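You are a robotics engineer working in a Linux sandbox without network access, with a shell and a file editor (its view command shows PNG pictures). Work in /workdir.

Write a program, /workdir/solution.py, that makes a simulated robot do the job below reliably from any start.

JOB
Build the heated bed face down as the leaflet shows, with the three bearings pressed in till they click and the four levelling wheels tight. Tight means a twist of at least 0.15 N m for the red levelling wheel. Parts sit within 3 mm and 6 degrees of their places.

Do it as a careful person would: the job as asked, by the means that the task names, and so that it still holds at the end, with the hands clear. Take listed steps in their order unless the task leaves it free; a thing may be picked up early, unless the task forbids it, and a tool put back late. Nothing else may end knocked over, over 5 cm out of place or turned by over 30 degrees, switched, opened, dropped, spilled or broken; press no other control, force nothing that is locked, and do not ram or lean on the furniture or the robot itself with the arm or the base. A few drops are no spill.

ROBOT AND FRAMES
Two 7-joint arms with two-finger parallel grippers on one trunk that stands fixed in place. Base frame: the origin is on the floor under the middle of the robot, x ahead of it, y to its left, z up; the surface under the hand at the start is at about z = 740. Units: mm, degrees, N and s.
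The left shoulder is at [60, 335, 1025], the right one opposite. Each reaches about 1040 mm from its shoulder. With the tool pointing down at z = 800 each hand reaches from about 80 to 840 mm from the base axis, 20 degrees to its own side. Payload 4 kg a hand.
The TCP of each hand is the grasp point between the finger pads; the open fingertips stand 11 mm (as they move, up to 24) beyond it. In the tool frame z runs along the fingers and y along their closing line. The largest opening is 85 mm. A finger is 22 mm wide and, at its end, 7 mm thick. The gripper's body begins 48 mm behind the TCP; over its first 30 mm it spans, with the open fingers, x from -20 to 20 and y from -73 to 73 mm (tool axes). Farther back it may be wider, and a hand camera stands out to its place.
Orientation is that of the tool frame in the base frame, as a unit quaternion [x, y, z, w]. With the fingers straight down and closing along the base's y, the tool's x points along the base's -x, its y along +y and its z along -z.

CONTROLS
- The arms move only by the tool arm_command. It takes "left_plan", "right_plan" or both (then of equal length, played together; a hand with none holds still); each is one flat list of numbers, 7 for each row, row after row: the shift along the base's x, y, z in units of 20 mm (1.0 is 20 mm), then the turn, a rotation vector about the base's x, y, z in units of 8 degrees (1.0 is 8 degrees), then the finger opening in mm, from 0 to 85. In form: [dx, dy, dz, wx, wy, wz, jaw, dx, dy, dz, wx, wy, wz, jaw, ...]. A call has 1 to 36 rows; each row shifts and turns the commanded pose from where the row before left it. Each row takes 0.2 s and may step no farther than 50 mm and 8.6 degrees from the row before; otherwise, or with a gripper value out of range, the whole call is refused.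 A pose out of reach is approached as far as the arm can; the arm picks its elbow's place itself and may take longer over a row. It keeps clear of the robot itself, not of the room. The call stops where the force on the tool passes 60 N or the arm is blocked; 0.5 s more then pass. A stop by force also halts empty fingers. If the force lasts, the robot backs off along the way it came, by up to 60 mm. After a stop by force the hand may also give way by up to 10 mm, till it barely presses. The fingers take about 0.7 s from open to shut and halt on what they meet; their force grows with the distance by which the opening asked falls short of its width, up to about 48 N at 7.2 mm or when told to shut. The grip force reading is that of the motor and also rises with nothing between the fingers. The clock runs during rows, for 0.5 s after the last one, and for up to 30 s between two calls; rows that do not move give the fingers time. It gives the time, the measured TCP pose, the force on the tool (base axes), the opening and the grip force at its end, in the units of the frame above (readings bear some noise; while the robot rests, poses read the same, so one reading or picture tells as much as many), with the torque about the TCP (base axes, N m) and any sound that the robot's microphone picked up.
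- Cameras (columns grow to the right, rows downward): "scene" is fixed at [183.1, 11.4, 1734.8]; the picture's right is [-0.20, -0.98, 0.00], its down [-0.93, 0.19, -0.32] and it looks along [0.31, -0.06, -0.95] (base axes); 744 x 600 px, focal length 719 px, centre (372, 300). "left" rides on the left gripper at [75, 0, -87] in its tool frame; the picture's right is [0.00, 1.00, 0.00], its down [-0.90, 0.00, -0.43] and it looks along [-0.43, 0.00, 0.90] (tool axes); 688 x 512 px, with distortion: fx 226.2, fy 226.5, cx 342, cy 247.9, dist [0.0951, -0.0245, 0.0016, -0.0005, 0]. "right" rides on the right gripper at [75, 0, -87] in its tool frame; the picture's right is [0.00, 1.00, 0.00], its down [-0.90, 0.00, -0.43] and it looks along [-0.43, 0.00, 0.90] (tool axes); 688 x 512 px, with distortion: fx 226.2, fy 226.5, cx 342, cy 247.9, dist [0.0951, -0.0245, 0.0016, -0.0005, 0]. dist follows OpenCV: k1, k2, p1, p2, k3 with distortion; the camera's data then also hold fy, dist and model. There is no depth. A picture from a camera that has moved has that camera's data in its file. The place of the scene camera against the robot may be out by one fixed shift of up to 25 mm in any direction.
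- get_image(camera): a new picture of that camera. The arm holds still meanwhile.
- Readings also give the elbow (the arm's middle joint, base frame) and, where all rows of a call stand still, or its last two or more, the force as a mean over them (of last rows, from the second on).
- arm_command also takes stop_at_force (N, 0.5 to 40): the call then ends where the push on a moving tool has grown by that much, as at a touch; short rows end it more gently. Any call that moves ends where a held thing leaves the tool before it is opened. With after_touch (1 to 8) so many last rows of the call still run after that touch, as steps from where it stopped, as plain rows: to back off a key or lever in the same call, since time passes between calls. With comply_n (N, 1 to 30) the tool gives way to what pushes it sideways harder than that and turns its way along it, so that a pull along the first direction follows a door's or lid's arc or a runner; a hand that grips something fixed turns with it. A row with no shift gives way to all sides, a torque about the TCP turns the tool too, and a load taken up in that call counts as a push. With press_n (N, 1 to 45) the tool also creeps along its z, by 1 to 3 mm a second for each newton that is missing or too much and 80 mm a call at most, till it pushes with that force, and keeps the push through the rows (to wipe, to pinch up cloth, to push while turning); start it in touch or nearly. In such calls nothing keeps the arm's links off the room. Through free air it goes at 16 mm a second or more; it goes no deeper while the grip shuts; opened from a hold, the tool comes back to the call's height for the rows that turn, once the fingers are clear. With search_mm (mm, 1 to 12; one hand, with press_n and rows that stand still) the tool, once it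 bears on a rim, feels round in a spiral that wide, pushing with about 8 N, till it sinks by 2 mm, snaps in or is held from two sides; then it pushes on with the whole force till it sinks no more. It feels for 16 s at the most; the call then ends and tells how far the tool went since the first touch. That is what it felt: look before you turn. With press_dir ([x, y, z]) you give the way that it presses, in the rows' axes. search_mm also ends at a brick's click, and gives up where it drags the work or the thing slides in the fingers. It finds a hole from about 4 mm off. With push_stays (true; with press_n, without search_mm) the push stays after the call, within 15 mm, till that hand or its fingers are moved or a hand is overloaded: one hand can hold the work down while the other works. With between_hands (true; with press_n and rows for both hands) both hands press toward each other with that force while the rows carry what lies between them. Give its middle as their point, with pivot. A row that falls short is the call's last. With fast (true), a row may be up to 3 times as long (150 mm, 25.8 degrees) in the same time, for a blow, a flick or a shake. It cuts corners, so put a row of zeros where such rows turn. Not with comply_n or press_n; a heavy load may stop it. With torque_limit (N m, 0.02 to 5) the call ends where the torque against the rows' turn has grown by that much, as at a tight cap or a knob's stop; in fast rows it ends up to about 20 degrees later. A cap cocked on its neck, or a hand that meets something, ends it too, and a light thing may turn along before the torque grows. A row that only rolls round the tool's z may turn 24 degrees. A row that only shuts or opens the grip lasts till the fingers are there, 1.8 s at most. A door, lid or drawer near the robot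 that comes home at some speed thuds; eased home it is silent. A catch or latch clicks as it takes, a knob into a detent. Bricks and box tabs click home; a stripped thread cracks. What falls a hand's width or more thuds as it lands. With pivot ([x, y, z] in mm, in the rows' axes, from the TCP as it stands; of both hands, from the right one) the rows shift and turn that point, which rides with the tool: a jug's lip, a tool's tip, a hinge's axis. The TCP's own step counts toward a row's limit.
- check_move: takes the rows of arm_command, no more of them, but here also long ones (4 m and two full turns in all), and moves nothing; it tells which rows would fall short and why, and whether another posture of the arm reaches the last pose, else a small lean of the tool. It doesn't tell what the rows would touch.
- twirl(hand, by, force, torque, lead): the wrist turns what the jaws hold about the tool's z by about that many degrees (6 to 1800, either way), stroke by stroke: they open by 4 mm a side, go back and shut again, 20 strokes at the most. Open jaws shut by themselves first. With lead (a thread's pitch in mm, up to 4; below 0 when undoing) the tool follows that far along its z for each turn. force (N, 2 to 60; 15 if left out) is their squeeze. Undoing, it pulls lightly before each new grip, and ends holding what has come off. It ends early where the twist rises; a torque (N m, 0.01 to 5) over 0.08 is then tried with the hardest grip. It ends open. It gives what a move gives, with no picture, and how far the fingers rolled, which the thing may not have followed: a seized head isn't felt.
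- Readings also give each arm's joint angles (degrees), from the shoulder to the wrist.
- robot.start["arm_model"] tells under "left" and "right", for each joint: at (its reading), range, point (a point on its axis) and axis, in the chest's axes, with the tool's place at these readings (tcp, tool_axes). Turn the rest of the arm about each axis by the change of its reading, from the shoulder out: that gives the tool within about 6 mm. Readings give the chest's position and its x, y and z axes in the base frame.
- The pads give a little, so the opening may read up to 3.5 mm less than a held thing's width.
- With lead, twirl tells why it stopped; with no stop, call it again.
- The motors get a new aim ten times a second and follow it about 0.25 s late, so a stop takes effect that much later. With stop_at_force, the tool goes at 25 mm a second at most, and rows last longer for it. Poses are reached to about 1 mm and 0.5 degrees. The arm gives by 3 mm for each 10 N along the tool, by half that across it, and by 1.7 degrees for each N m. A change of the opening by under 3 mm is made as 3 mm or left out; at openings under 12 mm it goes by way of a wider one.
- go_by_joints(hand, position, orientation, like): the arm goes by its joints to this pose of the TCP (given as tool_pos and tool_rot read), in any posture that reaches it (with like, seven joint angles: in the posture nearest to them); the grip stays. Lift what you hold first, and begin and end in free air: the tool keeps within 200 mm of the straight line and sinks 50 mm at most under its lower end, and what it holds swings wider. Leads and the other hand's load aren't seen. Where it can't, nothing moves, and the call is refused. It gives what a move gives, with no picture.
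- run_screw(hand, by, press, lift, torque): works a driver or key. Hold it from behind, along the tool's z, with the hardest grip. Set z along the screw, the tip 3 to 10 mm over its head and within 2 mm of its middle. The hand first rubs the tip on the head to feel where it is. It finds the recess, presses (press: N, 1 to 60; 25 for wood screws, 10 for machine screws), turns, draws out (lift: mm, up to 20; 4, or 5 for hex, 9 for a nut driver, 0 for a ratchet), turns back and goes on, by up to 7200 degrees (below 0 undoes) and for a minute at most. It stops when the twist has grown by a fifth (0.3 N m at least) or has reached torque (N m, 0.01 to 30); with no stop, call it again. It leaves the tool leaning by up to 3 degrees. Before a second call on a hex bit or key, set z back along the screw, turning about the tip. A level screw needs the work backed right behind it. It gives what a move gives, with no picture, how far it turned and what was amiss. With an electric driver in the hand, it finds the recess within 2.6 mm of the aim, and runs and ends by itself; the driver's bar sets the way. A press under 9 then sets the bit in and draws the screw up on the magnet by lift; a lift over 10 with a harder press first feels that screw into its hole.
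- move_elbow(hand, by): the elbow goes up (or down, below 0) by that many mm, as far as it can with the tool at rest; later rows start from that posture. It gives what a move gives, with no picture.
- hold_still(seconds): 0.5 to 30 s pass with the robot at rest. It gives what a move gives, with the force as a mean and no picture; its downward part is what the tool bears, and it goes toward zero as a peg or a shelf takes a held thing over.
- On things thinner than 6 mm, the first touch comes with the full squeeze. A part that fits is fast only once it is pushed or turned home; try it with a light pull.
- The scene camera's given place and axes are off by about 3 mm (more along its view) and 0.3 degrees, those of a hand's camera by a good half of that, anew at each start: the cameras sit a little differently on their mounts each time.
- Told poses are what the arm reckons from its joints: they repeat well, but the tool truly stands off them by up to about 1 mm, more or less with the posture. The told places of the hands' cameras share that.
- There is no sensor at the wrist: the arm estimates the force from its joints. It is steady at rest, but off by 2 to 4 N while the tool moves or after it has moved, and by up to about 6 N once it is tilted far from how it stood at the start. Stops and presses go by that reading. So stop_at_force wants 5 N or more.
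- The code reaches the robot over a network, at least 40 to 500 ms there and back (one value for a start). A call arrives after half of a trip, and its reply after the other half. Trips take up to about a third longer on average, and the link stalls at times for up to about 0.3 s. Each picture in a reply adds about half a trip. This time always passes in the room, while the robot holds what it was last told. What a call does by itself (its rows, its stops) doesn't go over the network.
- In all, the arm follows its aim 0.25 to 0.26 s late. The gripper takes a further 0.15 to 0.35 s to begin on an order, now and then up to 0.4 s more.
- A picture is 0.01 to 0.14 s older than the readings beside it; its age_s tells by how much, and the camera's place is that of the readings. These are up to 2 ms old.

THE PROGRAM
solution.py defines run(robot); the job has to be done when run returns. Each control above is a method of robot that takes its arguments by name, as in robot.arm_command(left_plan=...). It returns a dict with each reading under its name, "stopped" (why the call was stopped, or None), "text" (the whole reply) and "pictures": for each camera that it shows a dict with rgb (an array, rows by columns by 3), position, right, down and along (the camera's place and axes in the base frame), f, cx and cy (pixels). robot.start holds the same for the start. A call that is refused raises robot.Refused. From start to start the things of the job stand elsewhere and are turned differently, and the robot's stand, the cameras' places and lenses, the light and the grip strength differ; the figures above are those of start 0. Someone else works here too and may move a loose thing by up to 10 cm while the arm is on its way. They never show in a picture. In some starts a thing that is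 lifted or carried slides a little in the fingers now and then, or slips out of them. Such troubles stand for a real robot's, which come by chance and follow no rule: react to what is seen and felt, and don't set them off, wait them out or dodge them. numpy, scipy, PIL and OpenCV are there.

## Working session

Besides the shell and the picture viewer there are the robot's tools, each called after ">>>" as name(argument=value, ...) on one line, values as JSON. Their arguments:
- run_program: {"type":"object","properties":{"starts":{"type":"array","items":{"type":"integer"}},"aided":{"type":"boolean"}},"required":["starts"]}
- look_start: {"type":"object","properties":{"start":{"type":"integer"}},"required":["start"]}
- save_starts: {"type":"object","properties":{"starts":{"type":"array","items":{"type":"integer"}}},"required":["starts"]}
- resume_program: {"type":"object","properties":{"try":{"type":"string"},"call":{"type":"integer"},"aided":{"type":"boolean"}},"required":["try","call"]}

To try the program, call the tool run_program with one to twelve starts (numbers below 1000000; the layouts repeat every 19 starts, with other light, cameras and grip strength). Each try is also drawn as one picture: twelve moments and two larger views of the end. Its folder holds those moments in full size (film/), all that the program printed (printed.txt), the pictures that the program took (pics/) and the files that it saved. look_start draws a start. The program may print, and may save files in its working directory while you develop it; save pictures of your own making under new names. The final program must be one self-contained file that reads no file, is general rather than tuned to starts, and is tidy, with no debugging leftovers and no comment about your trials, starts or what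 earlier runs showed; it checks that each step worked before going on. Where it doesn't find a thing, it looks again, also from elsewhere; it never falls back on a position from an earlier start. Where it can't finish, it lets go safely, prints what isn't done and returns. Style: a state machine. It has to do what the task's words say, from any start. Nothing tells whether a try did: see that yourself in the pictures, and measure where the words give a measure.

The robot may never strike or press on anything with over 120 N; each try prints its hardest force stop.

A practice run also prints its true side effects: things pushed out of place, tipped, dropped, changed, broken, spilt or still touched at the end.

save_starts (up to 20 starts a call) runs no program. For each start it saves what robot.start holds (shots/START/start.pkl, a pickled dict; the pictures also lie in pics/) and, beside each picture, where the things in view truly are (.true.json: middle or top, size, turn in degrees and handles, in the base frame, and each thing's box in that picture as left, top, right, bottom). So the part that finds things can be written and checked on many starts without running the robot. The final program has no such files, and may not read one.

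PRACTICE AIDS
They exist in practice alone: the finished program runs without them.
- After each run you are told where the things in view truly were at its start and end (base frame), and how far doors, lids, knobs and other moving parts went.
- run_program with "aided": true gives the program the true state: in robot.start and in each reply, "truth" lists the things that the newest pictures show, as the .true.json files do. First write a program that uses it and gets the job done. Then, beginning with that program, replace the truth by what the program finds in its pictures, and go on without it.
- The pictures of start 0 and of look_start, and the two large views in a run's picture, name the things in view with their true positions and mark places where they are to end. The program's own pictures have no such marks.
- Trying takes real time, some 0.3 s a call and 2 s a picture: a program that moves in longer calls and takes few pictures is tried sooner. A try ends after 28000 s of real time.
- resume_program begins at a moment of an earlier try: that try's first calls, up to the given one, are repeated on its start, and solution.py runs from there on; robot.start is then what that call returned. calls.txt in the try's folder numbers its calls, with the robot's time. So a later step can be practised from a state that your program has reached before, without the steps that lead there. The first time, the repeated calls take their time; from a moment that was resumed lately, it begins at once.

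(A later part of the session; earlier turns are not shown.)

```bash
cd /workdir/dev && cat p2_parts.py p3_see.py
```

```text
# ---------------------------------------------------------------- the parts

class Grip:
    """Where a part is taken: its width there, the fingertips' place, and the tool's yaws in the part's frame."""

    def __init__(self, width, tip, turns=(90, -90), spare=14.0):
        self.width, self.tip, self.turns, self.opening = width, np.array(tip, float), turns, width + spare


class Shape:
    """A kind of part, in its own frame, with the origin at its underside.

    solids: its convex pieces of one colour; others: the rest of it; marks: edges between light and dark on
    its upper faces; period: the turn after which it looks the same; rough: how ragged its outline is; gaps:
    how many pixels may lie between its patches of colour; clue: a light and a dark spot that tell its ends apart.
    rests are the shapes that it has when it lies on one side or another, its upright self first.
    """

    def __init__(self, name, count, colour, solids, grip=None, marks=None, others=(), period=360.0, rough=0.0, gaps=1,
                 clue=None):
        self.name, self.count, self.colour, self.solids, self.grip = name, count, colour, solids, grip
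        self.marks = np.zeros((0, 6)) if marks is None else marks
        self.bodies = solids + list(others)
        self.period, self.rough, self.gaps, self.clue = period, rough, gaps, clue
        self.low, self.high = np.vstack(solids).min(0), np.vstack(solids).max(0)
        self.height = self.high[2]
        self.radius = float(np.linalg.norm(np.vstack(self.bodies)[:, :2], axis=1).max())
        self.upright, self.rests = self, [self]

    def may_tip(self, angle, width, turns, period):
        """Adds a rest in which the part has tipped over about its y axis; it is then gripped along that axis."""
        solids = [solid @ turn([0, angle, 0]).T for solid in self.solids]
        low, high = np.vstack(solids).min(0), np.vstack(solids).max(0)
        solids = [solid - at_height((low + high) / 2, low[2]) for solid in solids]
        self.rests.append(Shape(self.name, 0, self.colour, solids, Grip(width, (0, 0, 2), turns), period=period))
        self.rests[-1].upright = self

    @property
    def tipped(self):
        return self.upright is not self

    def middle(self, pose):
        return pose((self.low + self.high) / 2)

    def turns(self):
        """The turns about its upright axis that leave it as it was."""
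        return np.arange(0, 360, self.period or 15.0)


BENCH = 740.0
BENCH_AREA = np.array([[315.0, -540.0], [920.0, 540.0]])
PLATE_TOP = 3.0
SCREW_TOP = 38.0
SCREWS = [np.array([x, y, 0.0]) for x, y in ((-62, 62), (62, 62), (62, -62), (-62, -62))]
HOLDERS = [np.array([x, y, 0.0]) for x, y in ((-23, 26), (23, 26), (0, -26))]


def on_bench(point):
    return bool(np.all((point[:2] > BENCH_AREA[0]) & (point[:2] < BENCH_AREA[1])))


def plate_marks():
    marks = [darker(frame_edges(-72.8, 72.8, -72.8, 72.8, 3.1, inset=5))]
    marks += [frame_edges(x - 1.05, x + 1.05, -34, 34, 5.6, sides="EW") for x in (-53.5, -6.5, 6.5, 53.5)]
    marks += [frame_edges(x - 14, x + 14, y - 1.05, y + 1.05, 5.6, sides="NS") for x in (-30, 30) for y in (-50.5, 50.5)]
    return np.vstack(marks)


def carriage_solids():
    solids = [box(-14, 14, -6, 6, 3, 22)]
    for x, y, _ in HOLDERS:
        solids += [box(x - 15, x + 15, y - 10.5, y + 10.5, 3, 8), box(x - 11, x + 11, y - 10.5, y + 10.5, 3, 16)]
    return solids


def carriage_marks():
    eye = ring_edges(9.8, 3, 62, 62, 28)
    corner = np.vstack([stroke((42, 1, 3), (42, 26, 3)), stroke((43, 28.7, 3), (61.3, 51, 3)), eye[eye[:, 0] + eye[:, 1] > 116],
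                        stroke((51.2, 60.7, 3), (29, 41, 3)), darker(ring_edges(3.3, 3, 62, 62, 16))])
    half = np.vstack([corner, darker(corner * [-1, 1, 1, -1, 1, 1])])
    return np.vstack([half, half * [-1, -1, 1, -1, -1, 1]])


def carriage_frame():
    arms = [np.vstack([cylinder(9.8, 0, 3, x, y, 12), cylinder(9.5, 0, 3, x * 0.55, y * 0.52, 12)]) for x, y, _ in SCREWS]
    return [box(-42, 42, -41, 41, 0, 3)] + arms


ALL_ROUND = tuple(range(0, 360, 15))
PLATE = Shape("plate", 1, None, [box(-75, 75, -75, 75, 0, PLATE_TOP)], marks=plate_marks(),
              others=[cylinder(2.5, 0, SCREW_TOP, x, y, 8) for x, y, _ in SCREWS], clue=[(-66, 37, 3), (66, -37, 3)])
PAD = Shape("cork pad", 2, "cork", [box(-21, 21, -48, 48, 0, 10)], Grip(42, (0, 0, 3.5)), period=180.0, gaps=2)
BRACKET = Shape("cable bracket", 1, "blue",
                [box(-10, 10, -10, 14, 3, 7), box(-10, 10, 14, 42, 0, 7), box(-10, -6, 14, 42, 0, 17), box(6, 10, 14, 42, 0, 17)],
                Grip(20, (0, 26, 5)), darker(ring_edges(2.9, 7, n=16)), clue=[(0, 8, 7), (0, 0, 7)])
LONG_SPACER = Shape("long spacer", 3, "orange", [cylinder(7.9, 0, 18)], Grip(16, (0, 0, 6), ALL_ROUND),
                    darker(ring_edges(3.1, 18)), period=0.0)
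SHORT_SPACER = Shape("short spacer", 1, "grey", [cylinder(7.9, 0, 14)], Grip(16, (0, 0, 4), ALL_ROUND),
                     darker(ring_edges(3.1, 14)), period=0.0)
CARRIAGE = Shape("carriage", 1, "green", carriage_solids(), Grip(28, (0, 0, 6)), carriage_marks(), carriage_frame(), gaps=12)
WHEEL = Shape("levelling wheel", 4, "red", [cylinder(20.5, 3, 15, n=60), cylinder(7, 0, 15)], Grip(42, (0, 0, 4), ALL_ROUND),
              darker(ring_edges(2.9, 15, n=16)), period=0.0, rough=0.7)
BEARING = Shape("bearing", 3, "pale", [cylinder(7.5, -12, 12, n=24)[:, [2, 0, 1]] + 7.5 * UP], Grip(24, (0, 0, 5.7), spare=10),
                period=180.0)
TRAY = Shape("bearing tray", 1, "pale", [box(-73, 73, -20, 20, 0, 9)], marks=frame_edges(-73, 73, -20, 20, 9), period=180.0)

LONG_SPACER.may_tip(90, 16, (0, 180), 180.0)
SHORT_SPACER.may_tip(90, 16, (0, 180), 180.0)
BRACKET.may_tip(-90, 52, (0,), 360.0)
BRACKET.may_tip(90, 52, (180,), 360.0)
BRACKET.may_tip(180, 52, (0, 180), 360.0)

LOOSE_SHAPES = (TRAY, CARRIAGE, PAD, BRACKET, LONG_SPACER, SHORT_SPACER, WHEEL)
TRAY_POCKETS = [Pose([x, 0, 4.5]) for x in (-50, 0, 50)]
WHEEL_SEATED = 24.0


class Seat:
    """Where a part belongs on the plate, and how far above that it first meets what it goes on or into."""

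    def __init__(self, shape, place, rise):
        self.shape, self.place, self.rise = shape, Pose(place), rise


def on_screw(shape, screw, z, underside=0.0):
    return Seat(shape, screw + z * UP, SCREW_TOP - z - underside)


PAD_SEATS = [Seat(PAD, (x, 0, PLATE_TOP), 2.6) for x in (-30, 30)]
BRACKET_SEAT = on_screw(BRACKET, SCREWS[0], 0.0, underside=3.0)
SPACER_SEATS = [on_screw(LONG_SPACER, screw, PLATE_TOP) for screw in SCREWS[1:]] + [on_screw(SHORT_SPACER, SCREWS[0], 7.0)]
CARRIAGE_SEAT = Seat(CARRIAGE, (0, 0, 21.0), SCREW_TOP - 21.0)
BEARING_SEATS = [Seat(BEARING, holder + 27.0 * UP, 7.0) for holder in HOLDERS]
WHEEL_SEATS = [on_screw(WHEEL, screw, WHEEL_SEATED + 3.0) for screw in SCREWS]
SEATS = PAD_SEATS + [BRACKET_SEAT] + SPACER_SEATS + [CARRIAGE_SEAT] + BEARING_SEATS + WHEEL_SEATS


# ---------------------------------------------------------------- pictures

MAT_CHROMA = np.array([-0.19, -0.08])
# Hue, its tolerance, and the least and greatest saturation, in the plane of log(red/green), log(blue/green).
COLOURS = {"red": (-4, 20, 0.65, 9), "orange": (-42, 19, 0.58, 9), "cork": (-54, 22, 0.24, 0.85),
           "blue": (122, 28, 0.33, 9), "green": (-146, 22, 0.38, 9), "grey": (118, 48, 0.035, 0.36),
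           "mat": (-157, 38, 0.08, 0.45), "wood": (-55, 45, 0.035, 0.26)}


def chroma_of(rgb):
    logs = np.log(rgb + 6.0)
    return logs[..., [0, 2]] - logs[..., 1:2]


def white_balance(rgb):
    """Channel gains that give the cutting mat its known colour."""
    patch = cv2.blur(rgb[20:rgb.shape[0] // 2].astype(np.float32), (5, 5)).reshape(-1, 3)
    chroma = chroma_of(patch[(patch[:, 1] > 60) & (patch[:, 1] < 245)])
    mat = chroma[(np.abs(chroma - [-0.3, -0.11]) < [0.2, 0.22]).all(1)]
    if len(mat) < 2000:
        return np.ones(3)
    red, blue = np.exp(MAT_CHROMA - np.median(mat, 0))
    return np.array([red, 1.0, blue])


def ramp(values, start, end):
    return np.clip((values - start) / (end - start), 0, 1)


def filled(point_sets, shape):
    """Mask of the convex hulls of sets of points (column, row)."""
    mask = np.zeros(shape, np.uint8)
    for points in point_sets:
        cv2.fillConvexPoly(mask, np.round(cv2.convexHull(points.astype(np.float32)) * 8).astype(np.int32), 1, shift=3)
    return mask > 0


def grown(mask, by):
    return cv2.dilate(mask.view(np.uint8), cv2.getStructuringElement(cv2.MORPH_ELLIPSE, (2 * by + 1, 2 * by + 1))) > 0


def shrunk(mask, by):
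    return ~grown(~mask, by)


def centroid(mask):
    return np.array([columns.mean(), rows.mean()]) if len(rows) else np.zeros(2)


class View:
    """A picture of a hand camera, with the pose of the tool and the corrected pose of the camera."""

    def __init__(self, picture, opening, mount, gains):
        self.opening = opening
        self.focal = np.array([picture["f"], picture.get("fy", picture["f"])], float)
        self.centre = np.array([picture["cx"], picture["cy"]], float)
        self.dist = np.array(picture.get("dist", np.zeros(5)), float)
        self.rgb = cv2.GaussianBlur(picture["rgb"].astype(np.float32) * np.float32(gains), (0, 0), 0.6)
        self.size = self.rgb.shape[1::-1]
        axes = np.array([picture["right"], picture["down"], picture["along"]], float)
        R = Rotation.from_matrix(axes.T @ CAMERA_AXES).as_matrix()
        self.tool = Pose(np.asarray(picture["position"], float) - R @ CAMERA_AT, R)
        self.set_mount(mount)
        self.hidden = self.cover([self.tool(s) for s in gripper_solids(opening)], 1)
        self.layers = {}

    def set_mount(self, mount):
        self.camera = self.tool * Pose(CAMERA_AT + mount[:3], turn(mount[3:]) @ CAMERA_AXES.T)

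    def project(self, points):
        local = (np.asarray(points, float) - self.camera.p) @ self.camera.R
        flat = local[..., :2] / np.maximum(local[..., 2:], 1.0)
        length = np.maximum(np.linalg.norm(flat, axis=-1, keepdims=True), 1.9)
        return self.centre + self.focal * self.distort(flat * 1.9 / length) * np.minimum(length / 1.9, 5.0)

    def distort(self, flat):
        k1, k2, p1, p2, k3 = self.dist
        x, y = flat[..., 0], flat[..., 1]
        r2 = x * x + y * y
        scale = 1 + r2 * (k1 + r2 * (k2 + r2 * k3))
        return np.stack([x * scale + 2 * p1 * x * y + p2 * (r2 + 2 * x * x),
                         y * scale + p1 * (r2 + 2 * y * y) + 2 * p2 * x * y], -1)

    def ground(self, pixels, z):
        """The points at height z that the pixels show."""
        target = (np.asarray(pixels, float) - self.centre) / self.focal
        flat = target
        for _ in range(12):
            flat = flat + 0.8 * (target - self.distort(flat))
        rays = np.concatenate([flat, np.ones_like(flat[..., :1])], -1) @ self.camera.R.T
        return self.camera.p + rays * (z - self.camera.p[2]) / np.minimum(rays[..., 2:], -1e-3)

    def inside(self, pixels, margin=3):
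        return np.all((pixels >= margin) & (pixels <= np.array(self.size) - 1 - margin), axis=-1)

    def cover(self, solids, grow=0):
        """Mask of the pixels that the convex solids fill."""
        return grown(filled([self.project(solid) for solid in solids], self.size[::-1]), grow)

    @staticmethod
    def sample(layer, pixels):
        pixels = pixels.astype(np.float32)
        grid = pixels if pixels.ndim == 3 else pixels[None]
        if grid.size == 0:
            return np.zeros(pixels.shape[:-1] + layer.shape[2:], np.float32)
        values = cv2.remap(layer, grid[..., 0], grid[..., 1], cv2.INTER_LINEAR, borderMode=cv2.BORDER_REPLICATE)
        return values if pixels.ndim == 3 else values[0]

    def open_to(self, pixels, hidden=None):
        hidden = self.hidden if hidden is None else self.hidden | hidden
        return self.inside(pixels) & (self.sample(hidden.view(np.uint8), pixels) == 0)

    def layer(self, name):
        """Brightness, or how much each pixel has the named colour (0 to 1)."""
        if name not in self.layers:
            if name == "light":
                self.layers[name] = self.rgb.mean(2)
            elif name == "chroma":
                a, b = np.moveaxis(chroma_of(cv2.GaussianBlur(self.rgb, (0, 0), 0.6)), -1, 0)
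                self.layers[name] = np.degrees(np.arctan2(b, a)), np.hypot(a, b)
            elif name == "pale":
                self.layers[name] = (1 - self.layer("mat")) * ramp(self.layer("chroma")[1], 0.24, 0.14)
            else:
                hue, saturation = self.layer("chroma")
                wanted, tolerance, least, most = COLOURS[name]
                self.layers[name] = (ramp(np.abs(wrap(hue - wanted)), 1.25 * tolerance, 0.75 * tolerance)
                                     * ramp(saturation, 0.75 * least, 1.25 * least)
                                     * ramp(saturation, 1.15 * most, 0.85 * most)).astype(np.float32)
        return self.layers[name]

    def single_out(self, colour, dark, bright):
        """Where the ground is colourless too, keeps of a colour only the patches of another tone."""
        def filtered(layer, operation, width):
            size = int(width * self.focal[0] / (self.camera.p[2] - BENCH)) | 1
            return cv2.morphologyEx(layer, operation, cv2.getStructuringElement(cv2.MORPH_ELLIPSE, (size, size)))

        light = cv2.GaussianBlur(self.layer("light"), (0, 0), 1.0) + 5
        on_bright = ramp(light / filtered(light, cv2.MORPH_CLOSE, 30), 0.86, 0.76)
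        on_dark = ramp(light / np.median(np.append(light[dark & ~bright & (self.layer("pale") > 0.5)], 60)), 1.15, 1.4)
        layer = np.float32(self.layer(colour) * np.select([bright, dark], [on_bright, on_dark], 1.0))
        self.layers[colour] = filtered(filtered(layer, cv2.MORPH_OPEN, 3), cv2.MORPH_CLOSE, 7)


def carried(pose, edges):
    return np.c_[pose(edges[:, :3]), edges[:, 3:] @ pose.R.T]


def find_edges(view, edges, reach, colour=None, hidden=None):
    """Looks across each edge sample for its step in the picture: to the brighter side, or into the colour.

    Gives which samples are in sight, which were found, and for all their pixels and normals.
    """
    pixels = view.project(edges[:, :3])
    if len(edges) == 0:
        return np.zeros(0, bool), np.zeros(0, bool), pixels, pixels
    along = unit(view.project(edges[:, :3] + 0.3 * edges[:, 3:]) - pixels)
    normals = np.c_[along[:, 1], -along[:, 0]]
    steps = np.arange(-reach - 1, reach + 1.01, 0.5)
    across = pixels[:, None] + steps[:, None] * normals[:, None]
    half = 0.6 * normals[:, None]
    change = view.sample(view.rgb, across + half) - view.sample(view.rgb, across - half)
    if colour is None:
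        slopes, weights = change.mean(2), 1.0
    else:
        layer = view.layer(colour)
        slopes = np.linalg.norm(change, axis=2) / 1.5
        weights = ramp(view.sample(layer, across + 3 * half) - view.sample(layer, across - 3 * half), 0.15, 0.8)[:, 1:-1]
    slopes = ndimage.convolve1d(slopes, [0.25, 0.5, 0.25], axis=1, mode="nearest")
< truncated lines 309-383 >
... ((6, shape.marks, None), (7, outline(view, shape, now), shape.colour)):
                seen, found, pixels, normals = find_edges(view, carried(now, edges), reach + slack, colour, hidden)
                pairs.append((view, kind, edges[found, :3], pixels[found], normals[found]))
                in_sight += int(seen.sum())
        for scale in (reach / 2, reach / 3, reach / 4):
            miss = misses(x)
            slope = np.stack([(misses(x + 0.02 * step) - miss) / 0.02 for step in np.eye(8)], 1)
            weighted = slope.T / (1 + (miss / (scale + 2 * slack)) ** 2) / 0.8 ** 2
            normal = weighted @ slope + stiffness
            x = x - np.linalg.solve(normal, weighted @ miss + stiffness @ x)
    count = int((np.abs(misses(x)) < 0.8 + slack).sum())
    return Sighting(views[0], posed(x), count / max(in_sight, 1), count, np.sqrt(np.diag(np.linalg.inv(normal))))


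def fit(view, shape, pose, freedom=ON_BENCH, reaches=(5, 3, 2, 1.5), hidden=None, frame=None):
    return fit_to_all([view], [hidden], shape, pose, freedom, reaches, frame)


def colour_match(view, shape, pose, hidden):
    """How well the part's colour fills its outline and stops there (0 to 1), and how much of it is in sight."""
    corners = [view.project(pose(solid)) for solid in shape.solids]
    low = np.floor(np.vstack(corners).min(0)).astype(int) - 8
    size = np.ceil(np.vstack(corners).max(0)).astype(int) + 8 - low
    if size.max() > 600:
        return 0.0, 0.0
    pixels = np.stack(np.meshgrid(np.arange(size[0]), np.arange(size[1])), -1) + low
    colour, seen = view.sample(view.layer(shape.colour), pixels), view.open_to(pixels, hidden)
    body = filled([c - low for c in corners], size[::-1])
    core, halo = shrunk(body, 1) & seen, grown(body, 5) & ~grown(body, 2) & seen
    if core.sum() < 10 or halo.sum() < 10:
        return 0.0, 0.0
    return float(colour[core].mean() - colour[halo].mean()), float(seen[body].mean())


def guess_by_colour(view, shape, rests, hidden):
    """Poses that explain the blobs of the part's colour; rests are the ways that it may lie, at the origin."""
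    blobs = (view.layer(shape.colour) > 0.5) & ~view.hidden & ~hidden
    count, labels, boxes, centres = cv2.connectedComponentsWithStats(shrunk(grown(blobs, shape.gaps), shape.gaps).view(np.uint8))
    guesses = []
    for k in range(1, count):
        if boxes[k, 4] < 25 or not on_bench(view.ground(centres[k], BENCH + shape.height / 2)):
            continue
        low = np.maximum(boxes[k, :2] - boxes[k, 2:4].max() // 2, 0)
        high = boxes[k, :2] + boxes[k, 2:4] + boxes[k, 2:4].max() // 2
        window = np.s_[low[1]:high[1], low[0]:high[0]]
        blob, free = (labels[window] == k) & blobs[window], ~view.hidden[window] & ~hidden[window]
        middle, trials = centroid(blob), []
        for rest in rests:
            inner = rest(np.vstack(shape.solids).mean(0))
            pose = rest.moved(view.ground(middle + low, inner[2]) - inner)
            body = filled([view.project(pose(solid)) - low for solid in shape.solids], blob.shape) & free
            if 0.3 < blob.sum() / max(body.sum(), 1) < 2.2:
                pose = pose.moved(view.ground(middle + low, inner[2]) - view.ground(centroid(body) + low, inner[2]))
                body = filled([view.project(pose(solid)) - low for solid in shape.solids], blob.shape) & free
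                trials.append(((body & blob).sum() / (body | blob).sum(), pose))
        trials.sort(key=lambda trial: -trial[0])
        guesses += [pose for overlap, pose in trials[:4] if overlap > 0.4]
    return guesses


def guess_by_marks(view, shape, near, radius, yaws, hidden, z):
    """The poses, with the origin at height z, at which the part's marks best match a top view of the bench."""
    step = 2.0
    n = fft.next_fast_len(int(2 * (radius + np.linalg.norm(shape.marks[:, :2], axis=1).max()) / step) + 4)
    x, y = np.meshgrid((np.arange(n) - n / 2) * step + near[0], (np.arange(n) - n / 2) * step + near[1])
    pixels = view.project(np.stack([x, y, np.full_like(x, z + shape.marks[:, 2].mean())], -1))
    down, across = np.gradient(cv2.GaussianBlur(np.log(view.sample(view.layer("light"), pixels) + 10), (0, 0), 0.7))
    slopes = (across + 1j * down) / np.sqrt(across ** 2 + down ** 2 + 0.05 ** 2) * view.open_to(pixels, hidden)
    spectrum, allowed = fft.fft2(slopes.astype(np.complex64)), np.maximum(abs(x - near[0]), abs(y - near[1])) <= radius
    trials = []
    for yaw in yaws:
        edges = carried(Pose([0, 0, 0], spin(yaw)), shape.marks)
        cells = np.round(edges[:, :2] / step).astype(int) % n
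        kernel = np.zeros((n, n), np.complex64)
        np.add.at(kernel, (cells[:, 1], cells[:, 0]), -edges[:, 4] + 1j * edges[:, 3])
        scores = fft.ifft2(spectrum * fft.fft2(kernel).conj()).real * allowed
        best = scores.argmax()
        trials.append((scores.flat[best], Pose([x.flat[best], y.flat[best], z], spin(yaw))))
    trials.sort(key=lambda trial: -trial[0])
    return [pose for _, pose in trials[:4]]


def share_in_sight(view, shape, pose, hidden=None):
    corners = pose(np.vstack(shape.solids))
    return float(view.open_to(view.project(np.vstack([corners, (corners + corners.mean(0)) / 2])), hidden).mean())


def judged(view, shape, guess, hidden, freedom=ON_BENCH):
    """Fits a guess, and weighs it by its edges, its colour and the spots that tell its ends apart."""
    sighting = fit(view, shape, guess, freedom, (6, 4, 2.5, 1.5), hidden)
    if shape.colour:
        match, shown = colour_match(view, shape, sighting.pose, hidden)
        sighting.merit *= ramp(match, 0.2, 0.7) * ramp(shown, 0.45, 0.8)
    else:
        sighting.merit *= ramp(sighting.count / len(shape.marks), 0.1, 0.4)
    if shape.clue:
        spots = view.project(sighting.pose(shape.clue))
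        light, dark = view.sample(view.layer("light"), spots) + 5
        sighting.merit *= ramp(light / dark, 1.0, 1.4) if view.open_to(spots, hidden).all() else 0.6
    return sighting


def sits(view, shape, pose, hidden=None):
    """Whether the picture shows the part at that pose."""
    hidden = view.hidden if hidden is None else hidden
    sighting = fit(view, shape, pose, (3, 3, 0.01, 0.01, 0.01, 5), (6, 4, 2.5, 1.5), hidden)
    skew = abs(wrap(sighting.pose.yaw - pose.yaw)) if shape.period else 0.0
    match, _ = colour_match(view, shape, sighting.pose, hidden)
    dbg('  check', (pose.inverse() * sighting.pose).p, 'skew %.1f sup %.2f match %.2f' % (skew, sighting.support, match))
    return apart(sighting.pose.p, pose.p) < 2.2 and (skew < 4 or shape is BRACKET) and sighting.support > 0.35 and match > 0.2


def search(view, shape, hidden, near, radius, rests=None):
    """Sightings of the shape within a radius of a place, the best first, one for each spot."""
    guesses = []
    if shape in (PLATE, CARRIAGE, TRAY):
        guesses += guess_by_marks(view, shape, near, min(radius, 400), np.arange(0, 180, 3.0), hidden, BENCH)
        guesses += [pose.moved(by=180 * UP) for pose in guesses if shape.period > 180]
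    if shape.colour:
        rests = rests or [Pose([0, 0, BENCH], spin(yaw)) for yaw in np.arange(0, max(shape.period, 1), 7.5)]
        guesses += guess_by_colour(view, shape, rests, hidden)
    kept = []
    for sighting in sorted((judged(view, shape, guess, hidden) for guess in guesses if apart(guess.p, near) < 1.5 * radius),
                           key=lambda sighting: -sighting.merit):
        if sighting.merit > 0.35 and all(apart(shape.middle(sighting.pose), shape.middle(other.pose)) > 14 for other in kept):
            kept.append(sighting)
    return kept


def vote(views, shape, near, radius, masks):
    """Poses of the shape that the views agree on, the surest first, each as the nearest camera saw it."""
    found = [search(view, shape, mask, near, radius) for view, mask in zip(views, masks)]
    ranked = []
    for sighting in sorted(itertools.chain(*found), key=lambda sighting: sighting.distance / sighting.merit):
        middle = shape.middle(sighting.pose)
        if all(apart(middle, shape.middle(pose)) > 22 for _, pose in ranked):
            score = 0.0
            for view, mask, others in zip(views, masks, found):
                merits = [other.merit for other in others if apart(middle, shape.middle(other.pose)) < 22]
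                plain = share_in_sight(view, shape, sighting.pose, mask) > 0.95 and np.linalg.norm(middle - view.camera.p) < 450
                score += max(merits, default=-0.4 * plain)
            ranked.append((score, sighting.pose))
    return [pose for score, pose in sorted(ranked, key=lambda entry: -entry[0]) if score > 0.3]


class Silhouettes:
    """One part's colour in several pictures, from which its pose in space can be told however it lies."""

    def __init__(self, shape, views, masks, floor):
        self.floor = floor
        self.shape, self.views, self.masks = shape, views, [mask | view.hidden for view, mask in zip(views, masks)]
        self.worths = [np.where(mask, 0, 2 * view.layer(shape.colour) - 1) for view, mask in zip(views, self.masks)]

    def spots(self, near, radius):
        """The middles of the places that show the colour from all sides."""
        steps = np.arange(-radius, radius + 1, 4.0)
        points = np.stack(np.meshgrid(near[0] + steps, near[1] + steps, np.arange(8, 50, 4.0)), -1)
        points[..., 2] += self.floor(points)
        sights, votes = 0.7, 0.0
        for view, mask in zip(self.views, self.masks):
            pixels = view.project(points.reshape(len(steps), -1, 3))
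            seen, colour = view.open_to(pixels, mask), cv2.GaussianBlur(view.layer(self.shape.colour), (0, 0), 2.0)
            sights, votes = sights + seen, votes + seen * view.sample(colour, pixels)
        weights = ndimage.uniform_filter((votes / sights).reshape(points.shape[:3]), 3, mode="nearest") ** 4
        points, weights = points[weights > 0.02], weights[weights > 0.02]
        spots = []
        while len(points) and len(spots) < 6:
            spot = points[np.argmax(weights * np.exp(-np.linalg.norm((points - near)[:, :2], axis=1) / radius))]
            for _ in range(4):
                close = np.linalg.norm((points - spot)[:, :2], axis=1) < self.shape.radius + 4
                spot = np.average(points[close], 0, weights[close])
            spots.append(spot)
            points, weights = points[~close], weights[~close]
        return spots

    def gain(self, rest, pose):
        """How many pixels of the colour the part would cover, less the others that it would."""
        total = 0.0
        for view, worth in zip(self.views, self.worths):
            corners = [view.project(pose(solid)) for solid in rest.solids]
            low = np.clip(np.vstack(corners).min(0).astype(int), 0, np.array(view.size) - 1)
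            high = np.maximum(np.vstack(corners).max(0).astype(int), low) + 2
            window = worth[low[1]:high[1], low[0]:high[0]]
            total += window[filled([c - low for c in corners], window.shape)].sum()
        return total

    def sunk(self, rest, pose):
        """How deep the part would lie in what bears it."""
        return max(self.floor(rest.middle(pose)) - pose(np.vstack(rest.solids))[:, 2].min(), 0)

    def guesses(self, rest, spot):
        """Poses of one rest near the spot that cover the colour well."""
        middle = np.vstack(rest.solids).mean(0)

        def posed(x):
            R = turn([x[3], x[4], 0]) @ spin(x[5])
            return Pose(x[:3] - R @ middle, R)

        def merit(x):
            pose = posed(x)
            gain = self.gain(rest, pose)
            return gain - abs(gain) * (0.004 * np.hypot(x[3], x[4]) + 0.05 * self.sunk(rest, pose))

        starts = [np.r_[spot, 0, 0, yaw] for yaw in np.arange(0, max(rest.period, 1), 15)]
        for x in sorted(starts, key=merit)[-3:]:
            best = merit(x)
            for size in [6] * 3 + [3] * 3 + [1.5] * 2:
                for move in np.vstack([np.eye(6), -np.eye(6)]) * size * [1, 1, 1, 3, 3, 3]:
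                    best, x = max((best, x), (merit(x + move), x + move), key=lambda trial: trial[0])
            yield posed(x)

    def judge(self, rest, pose, freedom):
        """Fits a pose to the edges; gives how well edges and colour agree with the result (0 to 1), and that."""
        support = 0.7
        # Steel mirrors its surroundings, so that its outline says little.
        if rest is not BEARING:
            sighting = fit_to_all(self.views, self.masks, rest, pose, freedom, (5, 3, 2, 1.5))
            pose, support = sighting.pose, sighting.support
        matches, shown = np.transpose([colour_match(view, rest, pose, mask) for view, mask in zip(self.views, self.masks)])
        merit = support * (matches @ shown) / max(shown.sum(), 2.0) * ramp(self.sunk(rest, pose), 7, 2.5)
        dbg('    rest', self.shape.rests.index(rest), rest.middle(pose), 'yaw %.0f' % pose.yaw, pose.lean[:2], 'sup %.2f merit %.2f' % (support, merit), matches)
        return merit * ramp(np.linalg.norm(pose.lean), 400, 0), rest, pose

    def finds(self, near, radius, homes):
        """The merit, rest and pose of each find within a radius of a place; its homes are likelier than other poses."""
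        for spot in self.spots(near, radius):
            for rest in self.shape.rests:
                yield from (self.judge(rest, guess, (4, 4, 4, 6, 6, 10)) for guess in self.guesses(rest, spot))
        for home in homes:
            if apart(home.p, near) < radius:
                merit, rest, pose = self.judge(self.shape, home, (1, 1, 1, 0.01, 0.01, 10))
                yield merit + min(merit, 0.1), rest, pose


def calibrate(views, plate):
    """Finds how the camera sits on its mount from several pictures of the bare plate; gives that and the plate's pose."""
    def plate_in(x, k):
        return Pose(plate.p + [x[6], x[7], 0] + x[10 + 3 * k:13 + 3 * k], spin(x[8]) @ plate.R)

    def misses(x, finds):
        errors = [x / spreads]
        for k, (view, (_, found, pixels, normals)) in enumerate(zip(views, finds)):
            view.set_mount(x[:6])
            offsets = view.project(plate_in(x, k)(PLATE.marks[found, :3])) - pixels[found]
            miss = (offsets * normals[found]).sum(1) + x[9]
            errors.append(miss / np.sqrt(1 + np.abs(miss) / 0.4) / 0.6)
        return np.concatenate(errors)

    spreads = np.r_[[1.7] * 3, [0.4] * 3, 10, 10, 10, 0.4, [0.25] * 3 * len(views)]
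    x = np.zeros(len(spreads))
    for reach in (7, 4, 2.5, 1.5):
        for view in views:
            view.set_mount(x[:6])
        finds = [find_edges(view, carried(plate_in(x, k), PLATE.marks), reach) for k, view in enumerate(views)]
        x = least_squares(misses, x, args=(finds,), x_scale=spreads, max_nfev=12).x
    support = sum(found.sum() for _, found, _, _ in finds) / max(sum(seen.sum() for seen, _, _, _ in finds), 1)
    return x[:6], Pose(plate.p + [x[6], x[7], 0], spin(x[8]) @ plate.R), support
```

```bash
cd /workdir/dev && sed -n 165,250p p3_see.py
```

```text
    if colour is None:
        slopes, weights = change.mean(2), 1.0
    else:
        layer = view.layer(colour)
        slopes = np.linalg.norm(change, axis=2) / 1.5
        weights = ramp(view.sample(layer, across + 3 * half) - view.sample(layer, across - 3 * half), 0.15, 0.8)[:, 1:-1]
    slopes = ndimage.convolve1d(slopes, [0.25, 0.5, 0.25], axis=1, mode="nearest")
    peaks = (slopes[:, 1:-1] >= slopes[:, :-2]) & (slopes[:, 1:-1] > slopes[:, 2:])
    merit = np.where(peaks, slopes[:, 1:-1], 0) * weights * np.exp(-0.5 * (steps[1:-1] / reach) ** 2)
    best, rows = merit.argmax(1) + 1, np.arange(len(edges))
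    before, peak, after = slopes[rows, best - 1], slopes[rows, best], slopes[rows, best + 1]
    offsets = steps[best] + np.clip(0.25 * (before - after) / np.minimum(before - 2 * peak + after, -1e-6), -0.5, 0.5)
    seen = view.open_to(pixels + normals, hidden) & view.open_to(pixels - normals, hidden)
    return seen, seen & (merit.max(1, initial=0) > 2.5), pixels + offsets[:, None] * normals, normals


def outline(view, shape, pose):
    """Edge samples, in the part's frame, along its outline as this view shows it."""
    if not shape.colour:
        return np.zeros((0, 6))
    corners = [view.project(pose(solid)) for solid in shape.solids]
    hulls = [cv2.convexHull(c.astype(np.float32), clockwise=True, returnPoints=False)[:, 0] for c in corners]
    samples = []
    for k, (solid, pixels, hull) in enumerate(zip(shape.solids, corners, hulls)):
        ring = np.r_[hull, hull[:1]]
        run = np.r_[0, np.cumsum(np.linalg.norm(np.diff(pixels[ring], axis=0), axis=1))]
        marks = np.arange(0.5, run[-1], max(1.5, run[-1] / 160))
        side = np.searchsorted(run, marks) - 1
        part = ((marks - run[side]) / (run[side + 1] - run[side]))[:, None]
        a, b = solid[ring[side]], solid[ring[side + 1]]
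        edges = np.c_[a + (b - a) * part, unit(b - a)]
        spots = view.project(pose(edges[:, :3]))
        along = unit(pixels[ring[side + 1]] - pixels[ring[side]])
        beyond = spots + np.c_[-along[:, 1], along[:, 0]]
        keep = np.ones(len(edges), bool)
        for j, (other, other_hull) in enumerate(zip(corners, hulls)):
            if j != k:
                polygon = other[other_hull]
                sides, offsets = np.roll(polygon, -1, 0) - polygon, beyond[:, None] - polygon
                keep &= (sides[:, 0] * offsets[..., 1] - sides[:, 1] * offsets[..., 0] > 0).any(1)
        samples.append(edges[keep])
    return np.vstack(samples)


class Sighting:
    """A part's pose as fitted to a picture; support is the share of its visible edges that agree with it."""

    def __init__(self, view, pose, support, count, spread):
        self.pose, self.support, self.count, self.spread = pose, support, count, spread
        self.distance = float(np.linalg.norm(pose.p - view.camera.p))
        self.merit = support


ON_BENCH = (20, 20, 0.01, 0.01, 0.01, 30)


def fit_to_all(views, masks, shape, pose, freedom, reaches, frame=None):
    """Fits a part's edges to the pictures. freedom tells how far it may shift and turn along the frame's axes.

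    Blur makes bright things look a little larger, so each kind of edge may also swell as a whole.
    """
    axes = np.eye(3) if frame is None else frame
    centre = pose([0, 0, shape.height / 2])
    stiffness = np.diag(1 / np.r_[freedom, 0.4, 0.4] ** 2)
    if shape.period == 0 and frame is None:
        stiffness[5, 5] = 1e4

    def posed(x):
        R = turn(axes @ x[3:6])
        return Pose(centre + axes @ x[:3] + R @ (pose.p - centre), R @ pose.R)

    def misses(x):
        now = posed(x)
        return np.concatenate([((view.project(now(points)) - pixels) * normals).sum(1) + x[kind]
                               for view, kind, points, pixels, normals in pairs])

    slack = shape.rough * views[0].focal[0] / np.linalg.norm(centre - views[0].camera.p)
    x, normal, in_sight = np.zeros(8), stiffness, 0
    for reach in reaches:
        now, pairs, in_sight = posed(x), [], 0
        for view, hidden in zip(views, masks):
            for kind, edges, colour in ((6, shape.marks, None), (7, outline(view, shape, now), shape.colour)):
                seen, found, pixels, normals = find_edges(view, carried(now, edges), reach + slack, colour, hidden)
                pairs.append((view, kind, edges[found, :3], pixels[found], normals[found]))
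                in_sight += int(seen.sum())
        for scale in (reach / 2, reach / 3, reach / 4):
```

```bash
cd /workdir/dev && cat p4_arm.py p5_bench.py
```

```text
# ---------------------------------------------------------------- arms

WRIST_BACK = 309.5
ARM_SPAN = 722.0
ROLL_RANGE = (0.0, 335.0)
CRUISE = BENCH + 82.0


class Stance:
    """A tool pose as a place, an unwrapped yaw and a lean (a turn about a level axis)."""

    def __init__(self, p, yaw, lean=(0.0, 0.0, 0.0)):
        self.p, self.yaw, self.lean = np.array(p, float), float(yaw), np.array(lean, float)

    @property
    def pose(self):
        return Pose(self.p, turn(self.lean) @ spin(self.yaw) @ TOOL_DOWN)

    def shifted(self, shift):
        return Stance(self.p + shift, self.yaw, self.lean)

    def at(self, z):
        return Stance(at_height(self.p, z), self.yaw, self.lean)

    def toward(self, other, part):
        return Stance(self.p + (other.p - self.p) * part, self.yaw + (other.yaw - self.yaw) * part,
                      self.lean + (other.lean - self.lean) * part)

    @staticmethod
    def of(pose, near_yaw):
        lean = lean_of(-pose.R[:, 2])
        yaw = bearing_of((turn(-lean) @ pose.R @ TOOL_DOWN)[:, 0])
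        return Stance(pose.p, near_yaw + wrap(yaw - near_yaw), lean)


class Arm:
    """One arm: keeps the commanded pose, plays paths and takes pictures."""

    def __init__(self, robot, name):
        self.robot, self.name = robot, name
        self.side = 1 if name == "left" else -1
        self.shoulder = np.array(robot.start["chest position"], float) + [60.0, 335.0 * self.side, 0.0]
        self.mount = np.zeros(6)
        self.gains = None
        self.load, self.as_gripped, self.parked = None, None, False
        self.bias, self.looks = np.zeros(3), 0
        self.jaw, self.clicks = 85.0, 0
        self.read(robot.start)
        self.aim = self.measured

    def read(self, reply):
        self.reply = reply
        self.width = float(reply[self.name + "_grip_width"])
        self.force = np.array(reply[self.name + "_force"], float)
        self.twist = float(reply[self.name + "_ft_torque"][2])
        self.clicks += any("heard" in line and ("snap" in line or "click" in line) for line in reply["text"].splitlines())
        self.reading = np.array(reply[self.name + "_tool_pos"], float)
        pose = Pose(self.reading + self.bias, Rotation.from_quat(reply[self.name + "_tool_rot"]).as_matrix())
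        forearm = bearing_of(pose([0, 0, -WRIST_BACK]) - reply[self.name + "_elbow"])
        self.measured = Stance.of(pose, forearm + self.side * (180 - reply[self.name + "_joint angles"][6]))

    @property
    def pose(self):
        return self.measured.pose

    def spare_reach(self, p, lean=(0.0, 0.0, 0.0)):
        """How much farther the arm could stretch with the tool over that place, high enough to travel."""
        return ARM_SPAN - np.linalg.norm(at_height(p, max(p[2], CRUISE)) + turn(lean) @ UP * WRIST_BACK - self.shoulder)

    def yaw_range(self, p):
        """The least and the greatest yaw that the wrist can take at that place."""
        out = bearing_of(np.asarray(p) - self.shoulder)
        return sorted(out + self.side * roll for roll in ROLL_RANGE)

    def stance_for(self, pose):
        """The tool pose as a stance whose yaw is as near to the wrist's range as whole turns can bring it."""
        return Stance.of(pose, np.mean(self.yaw_range(pose.p)))

    def can_take(self, stance):
        low, high = self.yaw_range(stance.p)
        return self.spare_reach(stance.p, stance.lean) > 5 and low + 5 <= stance.yaw <= high - 5

    def send(self, rows, goal, **options):
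        reply = self.robot.arm_command(**{self.name + "_plan": [float(x) for row in rows for x in row]}, **options)
        self.read(reply)
        miss = self.measured.p - goal.p
        if reply["stopped"] or "press_n" in options or np.linalg.norm(miss) > 4.0:
            self.aim = self.measured
        else:
            self.aim = goal if options else goal.toward(self.measured, 0.2)
        return reply

    def move(self, *goals, jaw=None, step=45.0, rest=0, **options):
        """Goes through the stances in straight lines; tells whether the path was played to its end."""
        if jaw is not None:
            self.jaw = float(np.clip(jaw, 0, 85))
        path = [self.aim]
        for goal in goals:
            start = path[-1]
            swing = np.hypot(goal.yaw - start.yaw, np.linalg.norm(goal.lean - start.lean))
            n = int(max(1, np.ceil(np.linalg.norm(goal.p - start.p) / step), np.ceil(swing / 8.0)))
            path += [start.toward(goal, (k + 1) / n) for k in range(n)]
        path += [path[-1]] * rest
        rows = [np.r_[(b.p - a.p) / 20, turn_vector(b.pose.R @ a.pose.R.T) / 8, self.jaw] for a, b in zip(path, path[1:])]
        for first in range(0, len(rows), 36):
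            last = min(first + 36, len(rows))
            if self.send(rows[first:last], path[last], **options)["stopped"]:
                return False
        return np.linalg.norm(self.measured.p - path[-1].p) < 8.0

    def roll(self, by, lead=0.0, **options):
        """Turns the upright tool, following a thread of that lead; tells whether it went all the way."""
        n, climb = int(abs(by) // 23.5) + 1, lead * by / 360
        rows = [[0, 0, climb / n / 20, 0, 0, by / n / 8, self.jaw]] * n
        return not self.send(rows, Stance(self.aim.p + climb * UP, self.aim.yaw + by), **options)["stopped"]

    def grip(self, jaw):
        self.jaw = float(np.clip(jaw, 0, 85))
        self.send([[0] * 6 + [self.jaw]], self.aim)
        return self.width

    def look(self):
        picture = self.robot.get_image(camera=self.name)["pictures"][self.name]
        if self.gains is None:
            self.gains = white_balance(picture["rgb"])
        view = View(picture, self.width, self.mount, self.gains)
        self.looks += 1
        change = (view.tool.p - self.reading - self.bias) / min(self.looks, 12)
        self.bias = self.bias + change
        self.aim, self.measured = self.aim.shifted(change), self.measured.shifted(change)
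        return view


# ---------------------------------------------------------------- what lies where

CELL = 2.0
CHART_CORNER = np.array([180.0, -660.0])
CHART_SHAPE = (660, 420)
HUB = np.array([540.0, 0.0, BENCH])
HUB_RADIUS = 170.0


class Setback(Exception):
    """A step did not work out; it may be tried again after another look."""


def cells_of(points):
    return (np.asarray(points)[..., :2] - CHART_CORNER) / CELL


def cell_index(points):
    cells = np.clip(np.round(cells_of(points)).astype(int), 0, np.array(CHART_SHAPE[::-1]) - 1)
    return cells[..., 1], cells[..., 0]


def footprints(solids):
    return filled([cells_of(solid) for solid in solids], CHART_SHAPE)


def distance_from(mask):
    return np.minimum(cv2.distanceTransform((~mask).view(np.uint8), cv2.DIST_L2, 3), 1000) * CELL


def outline_of(points):
    return cv2.convexHull(np.asarray(points)[:, :2].astype(np.float32))


class Relief:
    """For each place and height over the bench: how far it is, sideways, from anything that stands as high."""

    def __init__(self, solids):
        heights = np.zeros(CHART_SHAPE)
        for solid in sorted(solids, key=lambda solid: solid[:, 2].max()):
            heights[footprints([solid])] = solid[:, 2].max() - BENCH
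        self.gaps = np.stack([distance_from(heights > level) for level in np.arange(0, 64, 2.0)])

    def clearance(self, points):
        levels = np.clip((points[:, 2] - BENCH - 0.5) // 2, 0, len(self.gaps) - 1).astype(int)
        return float(self.gaps[(levels, *cell_index(points))].min())


class Thing:
    """One part. Its place is in the frame of its base (a hand, the plate, the tray), or else in the robot's."""

    def __init__(self, shape, place, base=None):
        self.shape, self.place, self.base = shape, place, base
        self.seen_in, self.astray = None, False
        self.searches, self.missed_at = 0, []

    @property
    def pose(self):
        return self.base.pose * self.place if self.base else self.place

    def bodies(self):
        return [self.pose(body) for body in self.shape.bodies]

    def rest_on(self, base, pose):
        self.base, self.place = base, base.pose.inverse() * pose if base else pose

    def lose(self):
        """It is somewhere near its last place, but nobody knows where or which side up."""
        self.rest_on(None, self.pose.levelled(BENCH))
        self.shape, self.astray = self.shape.upright, True

    def odds(self, place):
        """How likely it is to lie there: near its last place, and not where it was sought in vain."""
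        return np.exp(-apart(place, self.pose.p) / 400) * 0.6 ** sum(apart(place, missed) < 12 for missed in self.missed_at)


def plate_zone(pose, margin):
    """The room that the plate and its bracket take up."""
    edge = 75 + margin
    return [pose(box(-edge, edge, -edge, edge, 0, 0)), pose(box(-82 - margin, -42 + margin, 70, 100 + margin, 0, 0))]


class Bench:
    """What is known about the things on the bench."""

    def __init__(self):
        self.plate, self.things, self.fitted = None, [], {}
        self.mat = np.zeros(CHART_SHAPE, bool)
        self.off_mat = np.zeros(CHART_SHAPE, np.float32)

    def loose(self, shape=None):
        return [thing for thing in self.things
                if shape in (None, thing.shape.upright) and thing not in self.fitted.values() and not isinstance(thing.base, Arm)]

    def astray(self):
        return [thing for thing in self.things if thing.astray]

    def lies_well(self, thing):
        """Whether it stands upright on the bench itself, clear of the other things."""
        others = footprints([body for other in self.things + [self.plate] if other is not thing for body in other.bodies()])
        level = not thing.shape.tipped and not thing.pose.lean.any() and thing.pose.p[2] == BENCH
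        return level and not (grown(others, 2) & footprints(thing.bodies())).any()

    def open_seats(self, seats):
        return [seat for seat in seats if seat not in self.fitted]

    def relief(self, without=None):
        things = [thing for thing in self.things + [self.plate] if thing is not without and not isinstance(thing.base, Arm)]
        return Relief([body for thing in things for body in thing.bodies()])

    def masked(self, view, things):
        """The pixels that these things, and whatever the hands hold, fill in the picture."""
        things = list(things) + [thing for thing in self.things if isinstance(thing.base, Arm)]
        return view.cover([body for thing in things for body in thing.bodies()], 2)

    def built(self):
        return [self.plate, *self.fitted.values()]

    def chart_mat(self, views):
        """Marks where the pictures show the cutting mat: nothing tall stands there."""
        grid = np.stack(np.meshgrid(np.arange(CHART_SHAPE[1]), np.arange(CHART_SHAPE[0])), -1) * CELL + CHART_CORNER
        grid = np.dstack([grid, np.full(CHART_SHAPE, BENCH)])
        for view in views:
            pixels = view.project(grid)
            near = np.linalg.norm(grid - view.camera.p, axis=2) < 480
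            self.mat |= (view.sample(view.layer("mat"), pixels) > 0.5) & view.open_to(pixels) & near
        under = grown(footprints([body for thing in self.things + [self.plate] for body in thing.bodies()]), 6)
        self.mat = grown(shrunk(self.mat | under, 3), 3)
        self.off_mat = distance_from(grown(shrunk(self.mat, 35), 35))

    def take_stock(self, views):
        """Finds the plate and all loose parts in the pictures; gives the names of what is missing."""
        if self.fitted:
            missing = [] if any(self.see_plate(view) for view in views) else [PLATE.name]
        else:
            poses = vote(views, PLATE, HUB + [80, 0, 0], 320, [view.hidden for view in views])
            if not poses:
                return [PLATE.name]
            missing, self.plate = [], Thing(PLATE, poses[0])
        masks = [self.masked(view, self.built()) for view in views]
        for shape in LOOSE_SHAPES:
            things = self.loose(shape)
            wanted = shape.count - sum(thing.shape is shape and thing not in things for thing in self.things)
            poses = vote(views, shape, HUB + [80, 0, 0], 480, masks)[:wanted] if wanted else []
            missing += [shape.name] * (wanted - len(poses))
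            while things and poses:
                thing, pose = min(itertools.product(things, poses), key=lambda pair: apart(pair[0].pose.p, pair[1].p))
                things.remove(thing)
                poses.remove(pose)
                thing.shape, thing.astray = shape, False
                thing.rest_on(None, like(pose, thing.pose, shape))
            for thing in things if shape.grip else []:
                thing.lose()
            for pose in poses:
                self.things.append(Thing(shape, pose))
                if shape is TRAY:
                    self.things += [Thing(BEARING, pocket, self.things[-1]) for pocket in TRAY_POCKETS]
        self.chart_mat(views)
        return missing

    def observe(self, view):
        """Brings the loose things near the camera up to date; one may have been moved since it was last seen."""
        hidden = self.masked(view, self.built())
        strays = []
        for thing in self.loose():
            if thing.base is None and thing.shape is not BEARING and not thing.astray and apart(thing.pose.p, view.camera.p) < 240:
                sighting = judged(view, thing.shape, thing.pose, hidden)
                if sighting.merit > 0.45:
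                    thing.place, thing.seen_in = sighting.pose, view
                else:
                    strays.append(thing)
        for thing in strays:
            others = [other for other in self.loose(thing.shape) if other is not thing]
            for sighting in search(view, thing.shape, hidden, thing.pose.p, 130):
                if sighting.merit > 0.45 and all(apart(sighting.pose.p, other.pose.p) > 14 for other in others):
                    dbg('  stray', thing.shape.name, thing.pose.p, '->', sighting.pose.p, sighting.merit)
                    thing.place, thing.seen_in = like(sighting.pose, thing.pose, thing.shape), view
                    break

    def silhouettes(self, views, shape):
        """The part's colour in the pictures, without its known fellows and the screws."""
        carriage = next(other for other in self.things if other.shape is CARRIAGE)
        whites = [body for other in [carriage] + self.loose(TRAY) for body in other.bodies()]
        fellows = [other for other in self.things if other.shape is shape and not other.astray]
        sheet, *screws = self.plate.bodies()
        for view in views if shape.colour in ("pale", "grey") else []:
            cells = cell_index(view.ground(np.stack(np.meshgrid(*map(np.arange, view.size)), -1), BENCH))
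            wood = (self.off_mat[cells] > 0) & (shape.colour == "pale")
            white = view.cover(whites, 2) & ~view.cover([carriage.pose(solid) for solid in CARRIAGE.solids[1:]])
            view.single_out(shape.colour, view.cover([sheet], 2), white | wood)
        return Silhouettes(shape, views, [self.masked(view, fellows) | view.cover(screws, 1) for view in views], self.floor)

    def floor(self, points):
        """The height of the plate, or of the bench beside it."""
        return BENCH + PLATE_TOP * (np.abs(self.plate.pose.inverse()(points)[..., :2]).max(-1) < PLATE.high[0])

    def homes(self, shape):
        """The poses into which a falling part is guided: its open seats, and the tray's pockets."""
        pockets = [tray.pose * pocket for tray in self.loose(TRAY) for pocket in TRAY_POCKETS if shape is BEARING]
        return pockets + [self.plate.pose * seat.place for seat in self.open_seats(SEATS) if seat.shape is shape and shape is not PAD]

    def fit_plate(self, view, guess, hidden):
        """Fits the plate's print and edges, leaving out what the parts on it would hide."""
        for reaches in ((6, 4, 2.5), (2.5, 1.5)):
            on_it = [guess(thing.place(body)) for thing in self.things if thing.base is self.plate for body in thing.shape.bodies]
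            sighting = fit(view, PLATE, guess, (6, 6, 1.0, 0.05, 0.05, 5), reaches, hidden | view.cover(on_it, 2))
            guess = sighting.pose.levelled(BENCH)
        dbg('  plate', sighting.pose.p, 'moved', sighting.pose.p - self.plate.pose.p, 'yaw %.2f %.2f' % (sighting.pose.yaw, sighting.pose.yaw - self.plate.pose.yaw), 'sup %.2f' % sighting.support, sighting.count, sighting.spread[[0, 1, 2, 5]])
        return sighting

    def see_plate(self, view, hidden=None):
        """Follows the plate from where it last lay; gives its pose as this picture shows it, or None."""
        before = self.plate.pose
        hidden = self.masked(view, []) | (view.hidden if hidden is None else hidden)
        sighting = self.fit_plate(view, before, hidden)
        if sighting.support < 0.7:
            guesses = guess_by_marks(view, PLATE, before.p, 130, before.yaw + np.arange(-60, 61, 3.0), hidden, BENCH)
            sighting = max((self.fit_plate(view, guess, hidden) for guess in guesses), key=lambda s: s.support ** 3 * s.count)
            if sighting.support < 0.88 or sighting.count < 90:
                return None
        if sighting.count < 40 or sighting.spread[:2].max() > 0.6:
            return None
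        self.plate.place = sighting.pose.levelled(BENCH)
        return sighting.pose

    def see_seat(self, view, plate, seat):
        """Where a part has to go. The holders are the carriage's, which has a little play on the screws."""
        if seat.shape is not BEARING:
            return plate * seat.place
        hidden = self.masked(view, [thing for thing in self.things if thing.shape is BEARING])
        sighting = fit(view, CARRIAGE, plate * CARRIAGE_SEAT.place, (0.6, 0.6, 0.2, 0.01, 0.01, 0.4), (2.5, 1.5), hidden)
        dbg('  carriage', (plate.inverse() * sighting.pose).p, wrap(sighting.pose.yaw - plate.yaw), sighting.support, sighting.count)
        return sighting.pose * CARRIAGE_SEAT.place.inverse() * seat.place


def like(pose, earlier, shape):
    """Of the poses that look the same, the one turned least from an earlier one."""
    return min((pose * Pose([0, 0, 0], spin(angle)) for angle in shape.turns()), key=lambda p: abs(wrap(p.yaw - earlier.yaw)))
```

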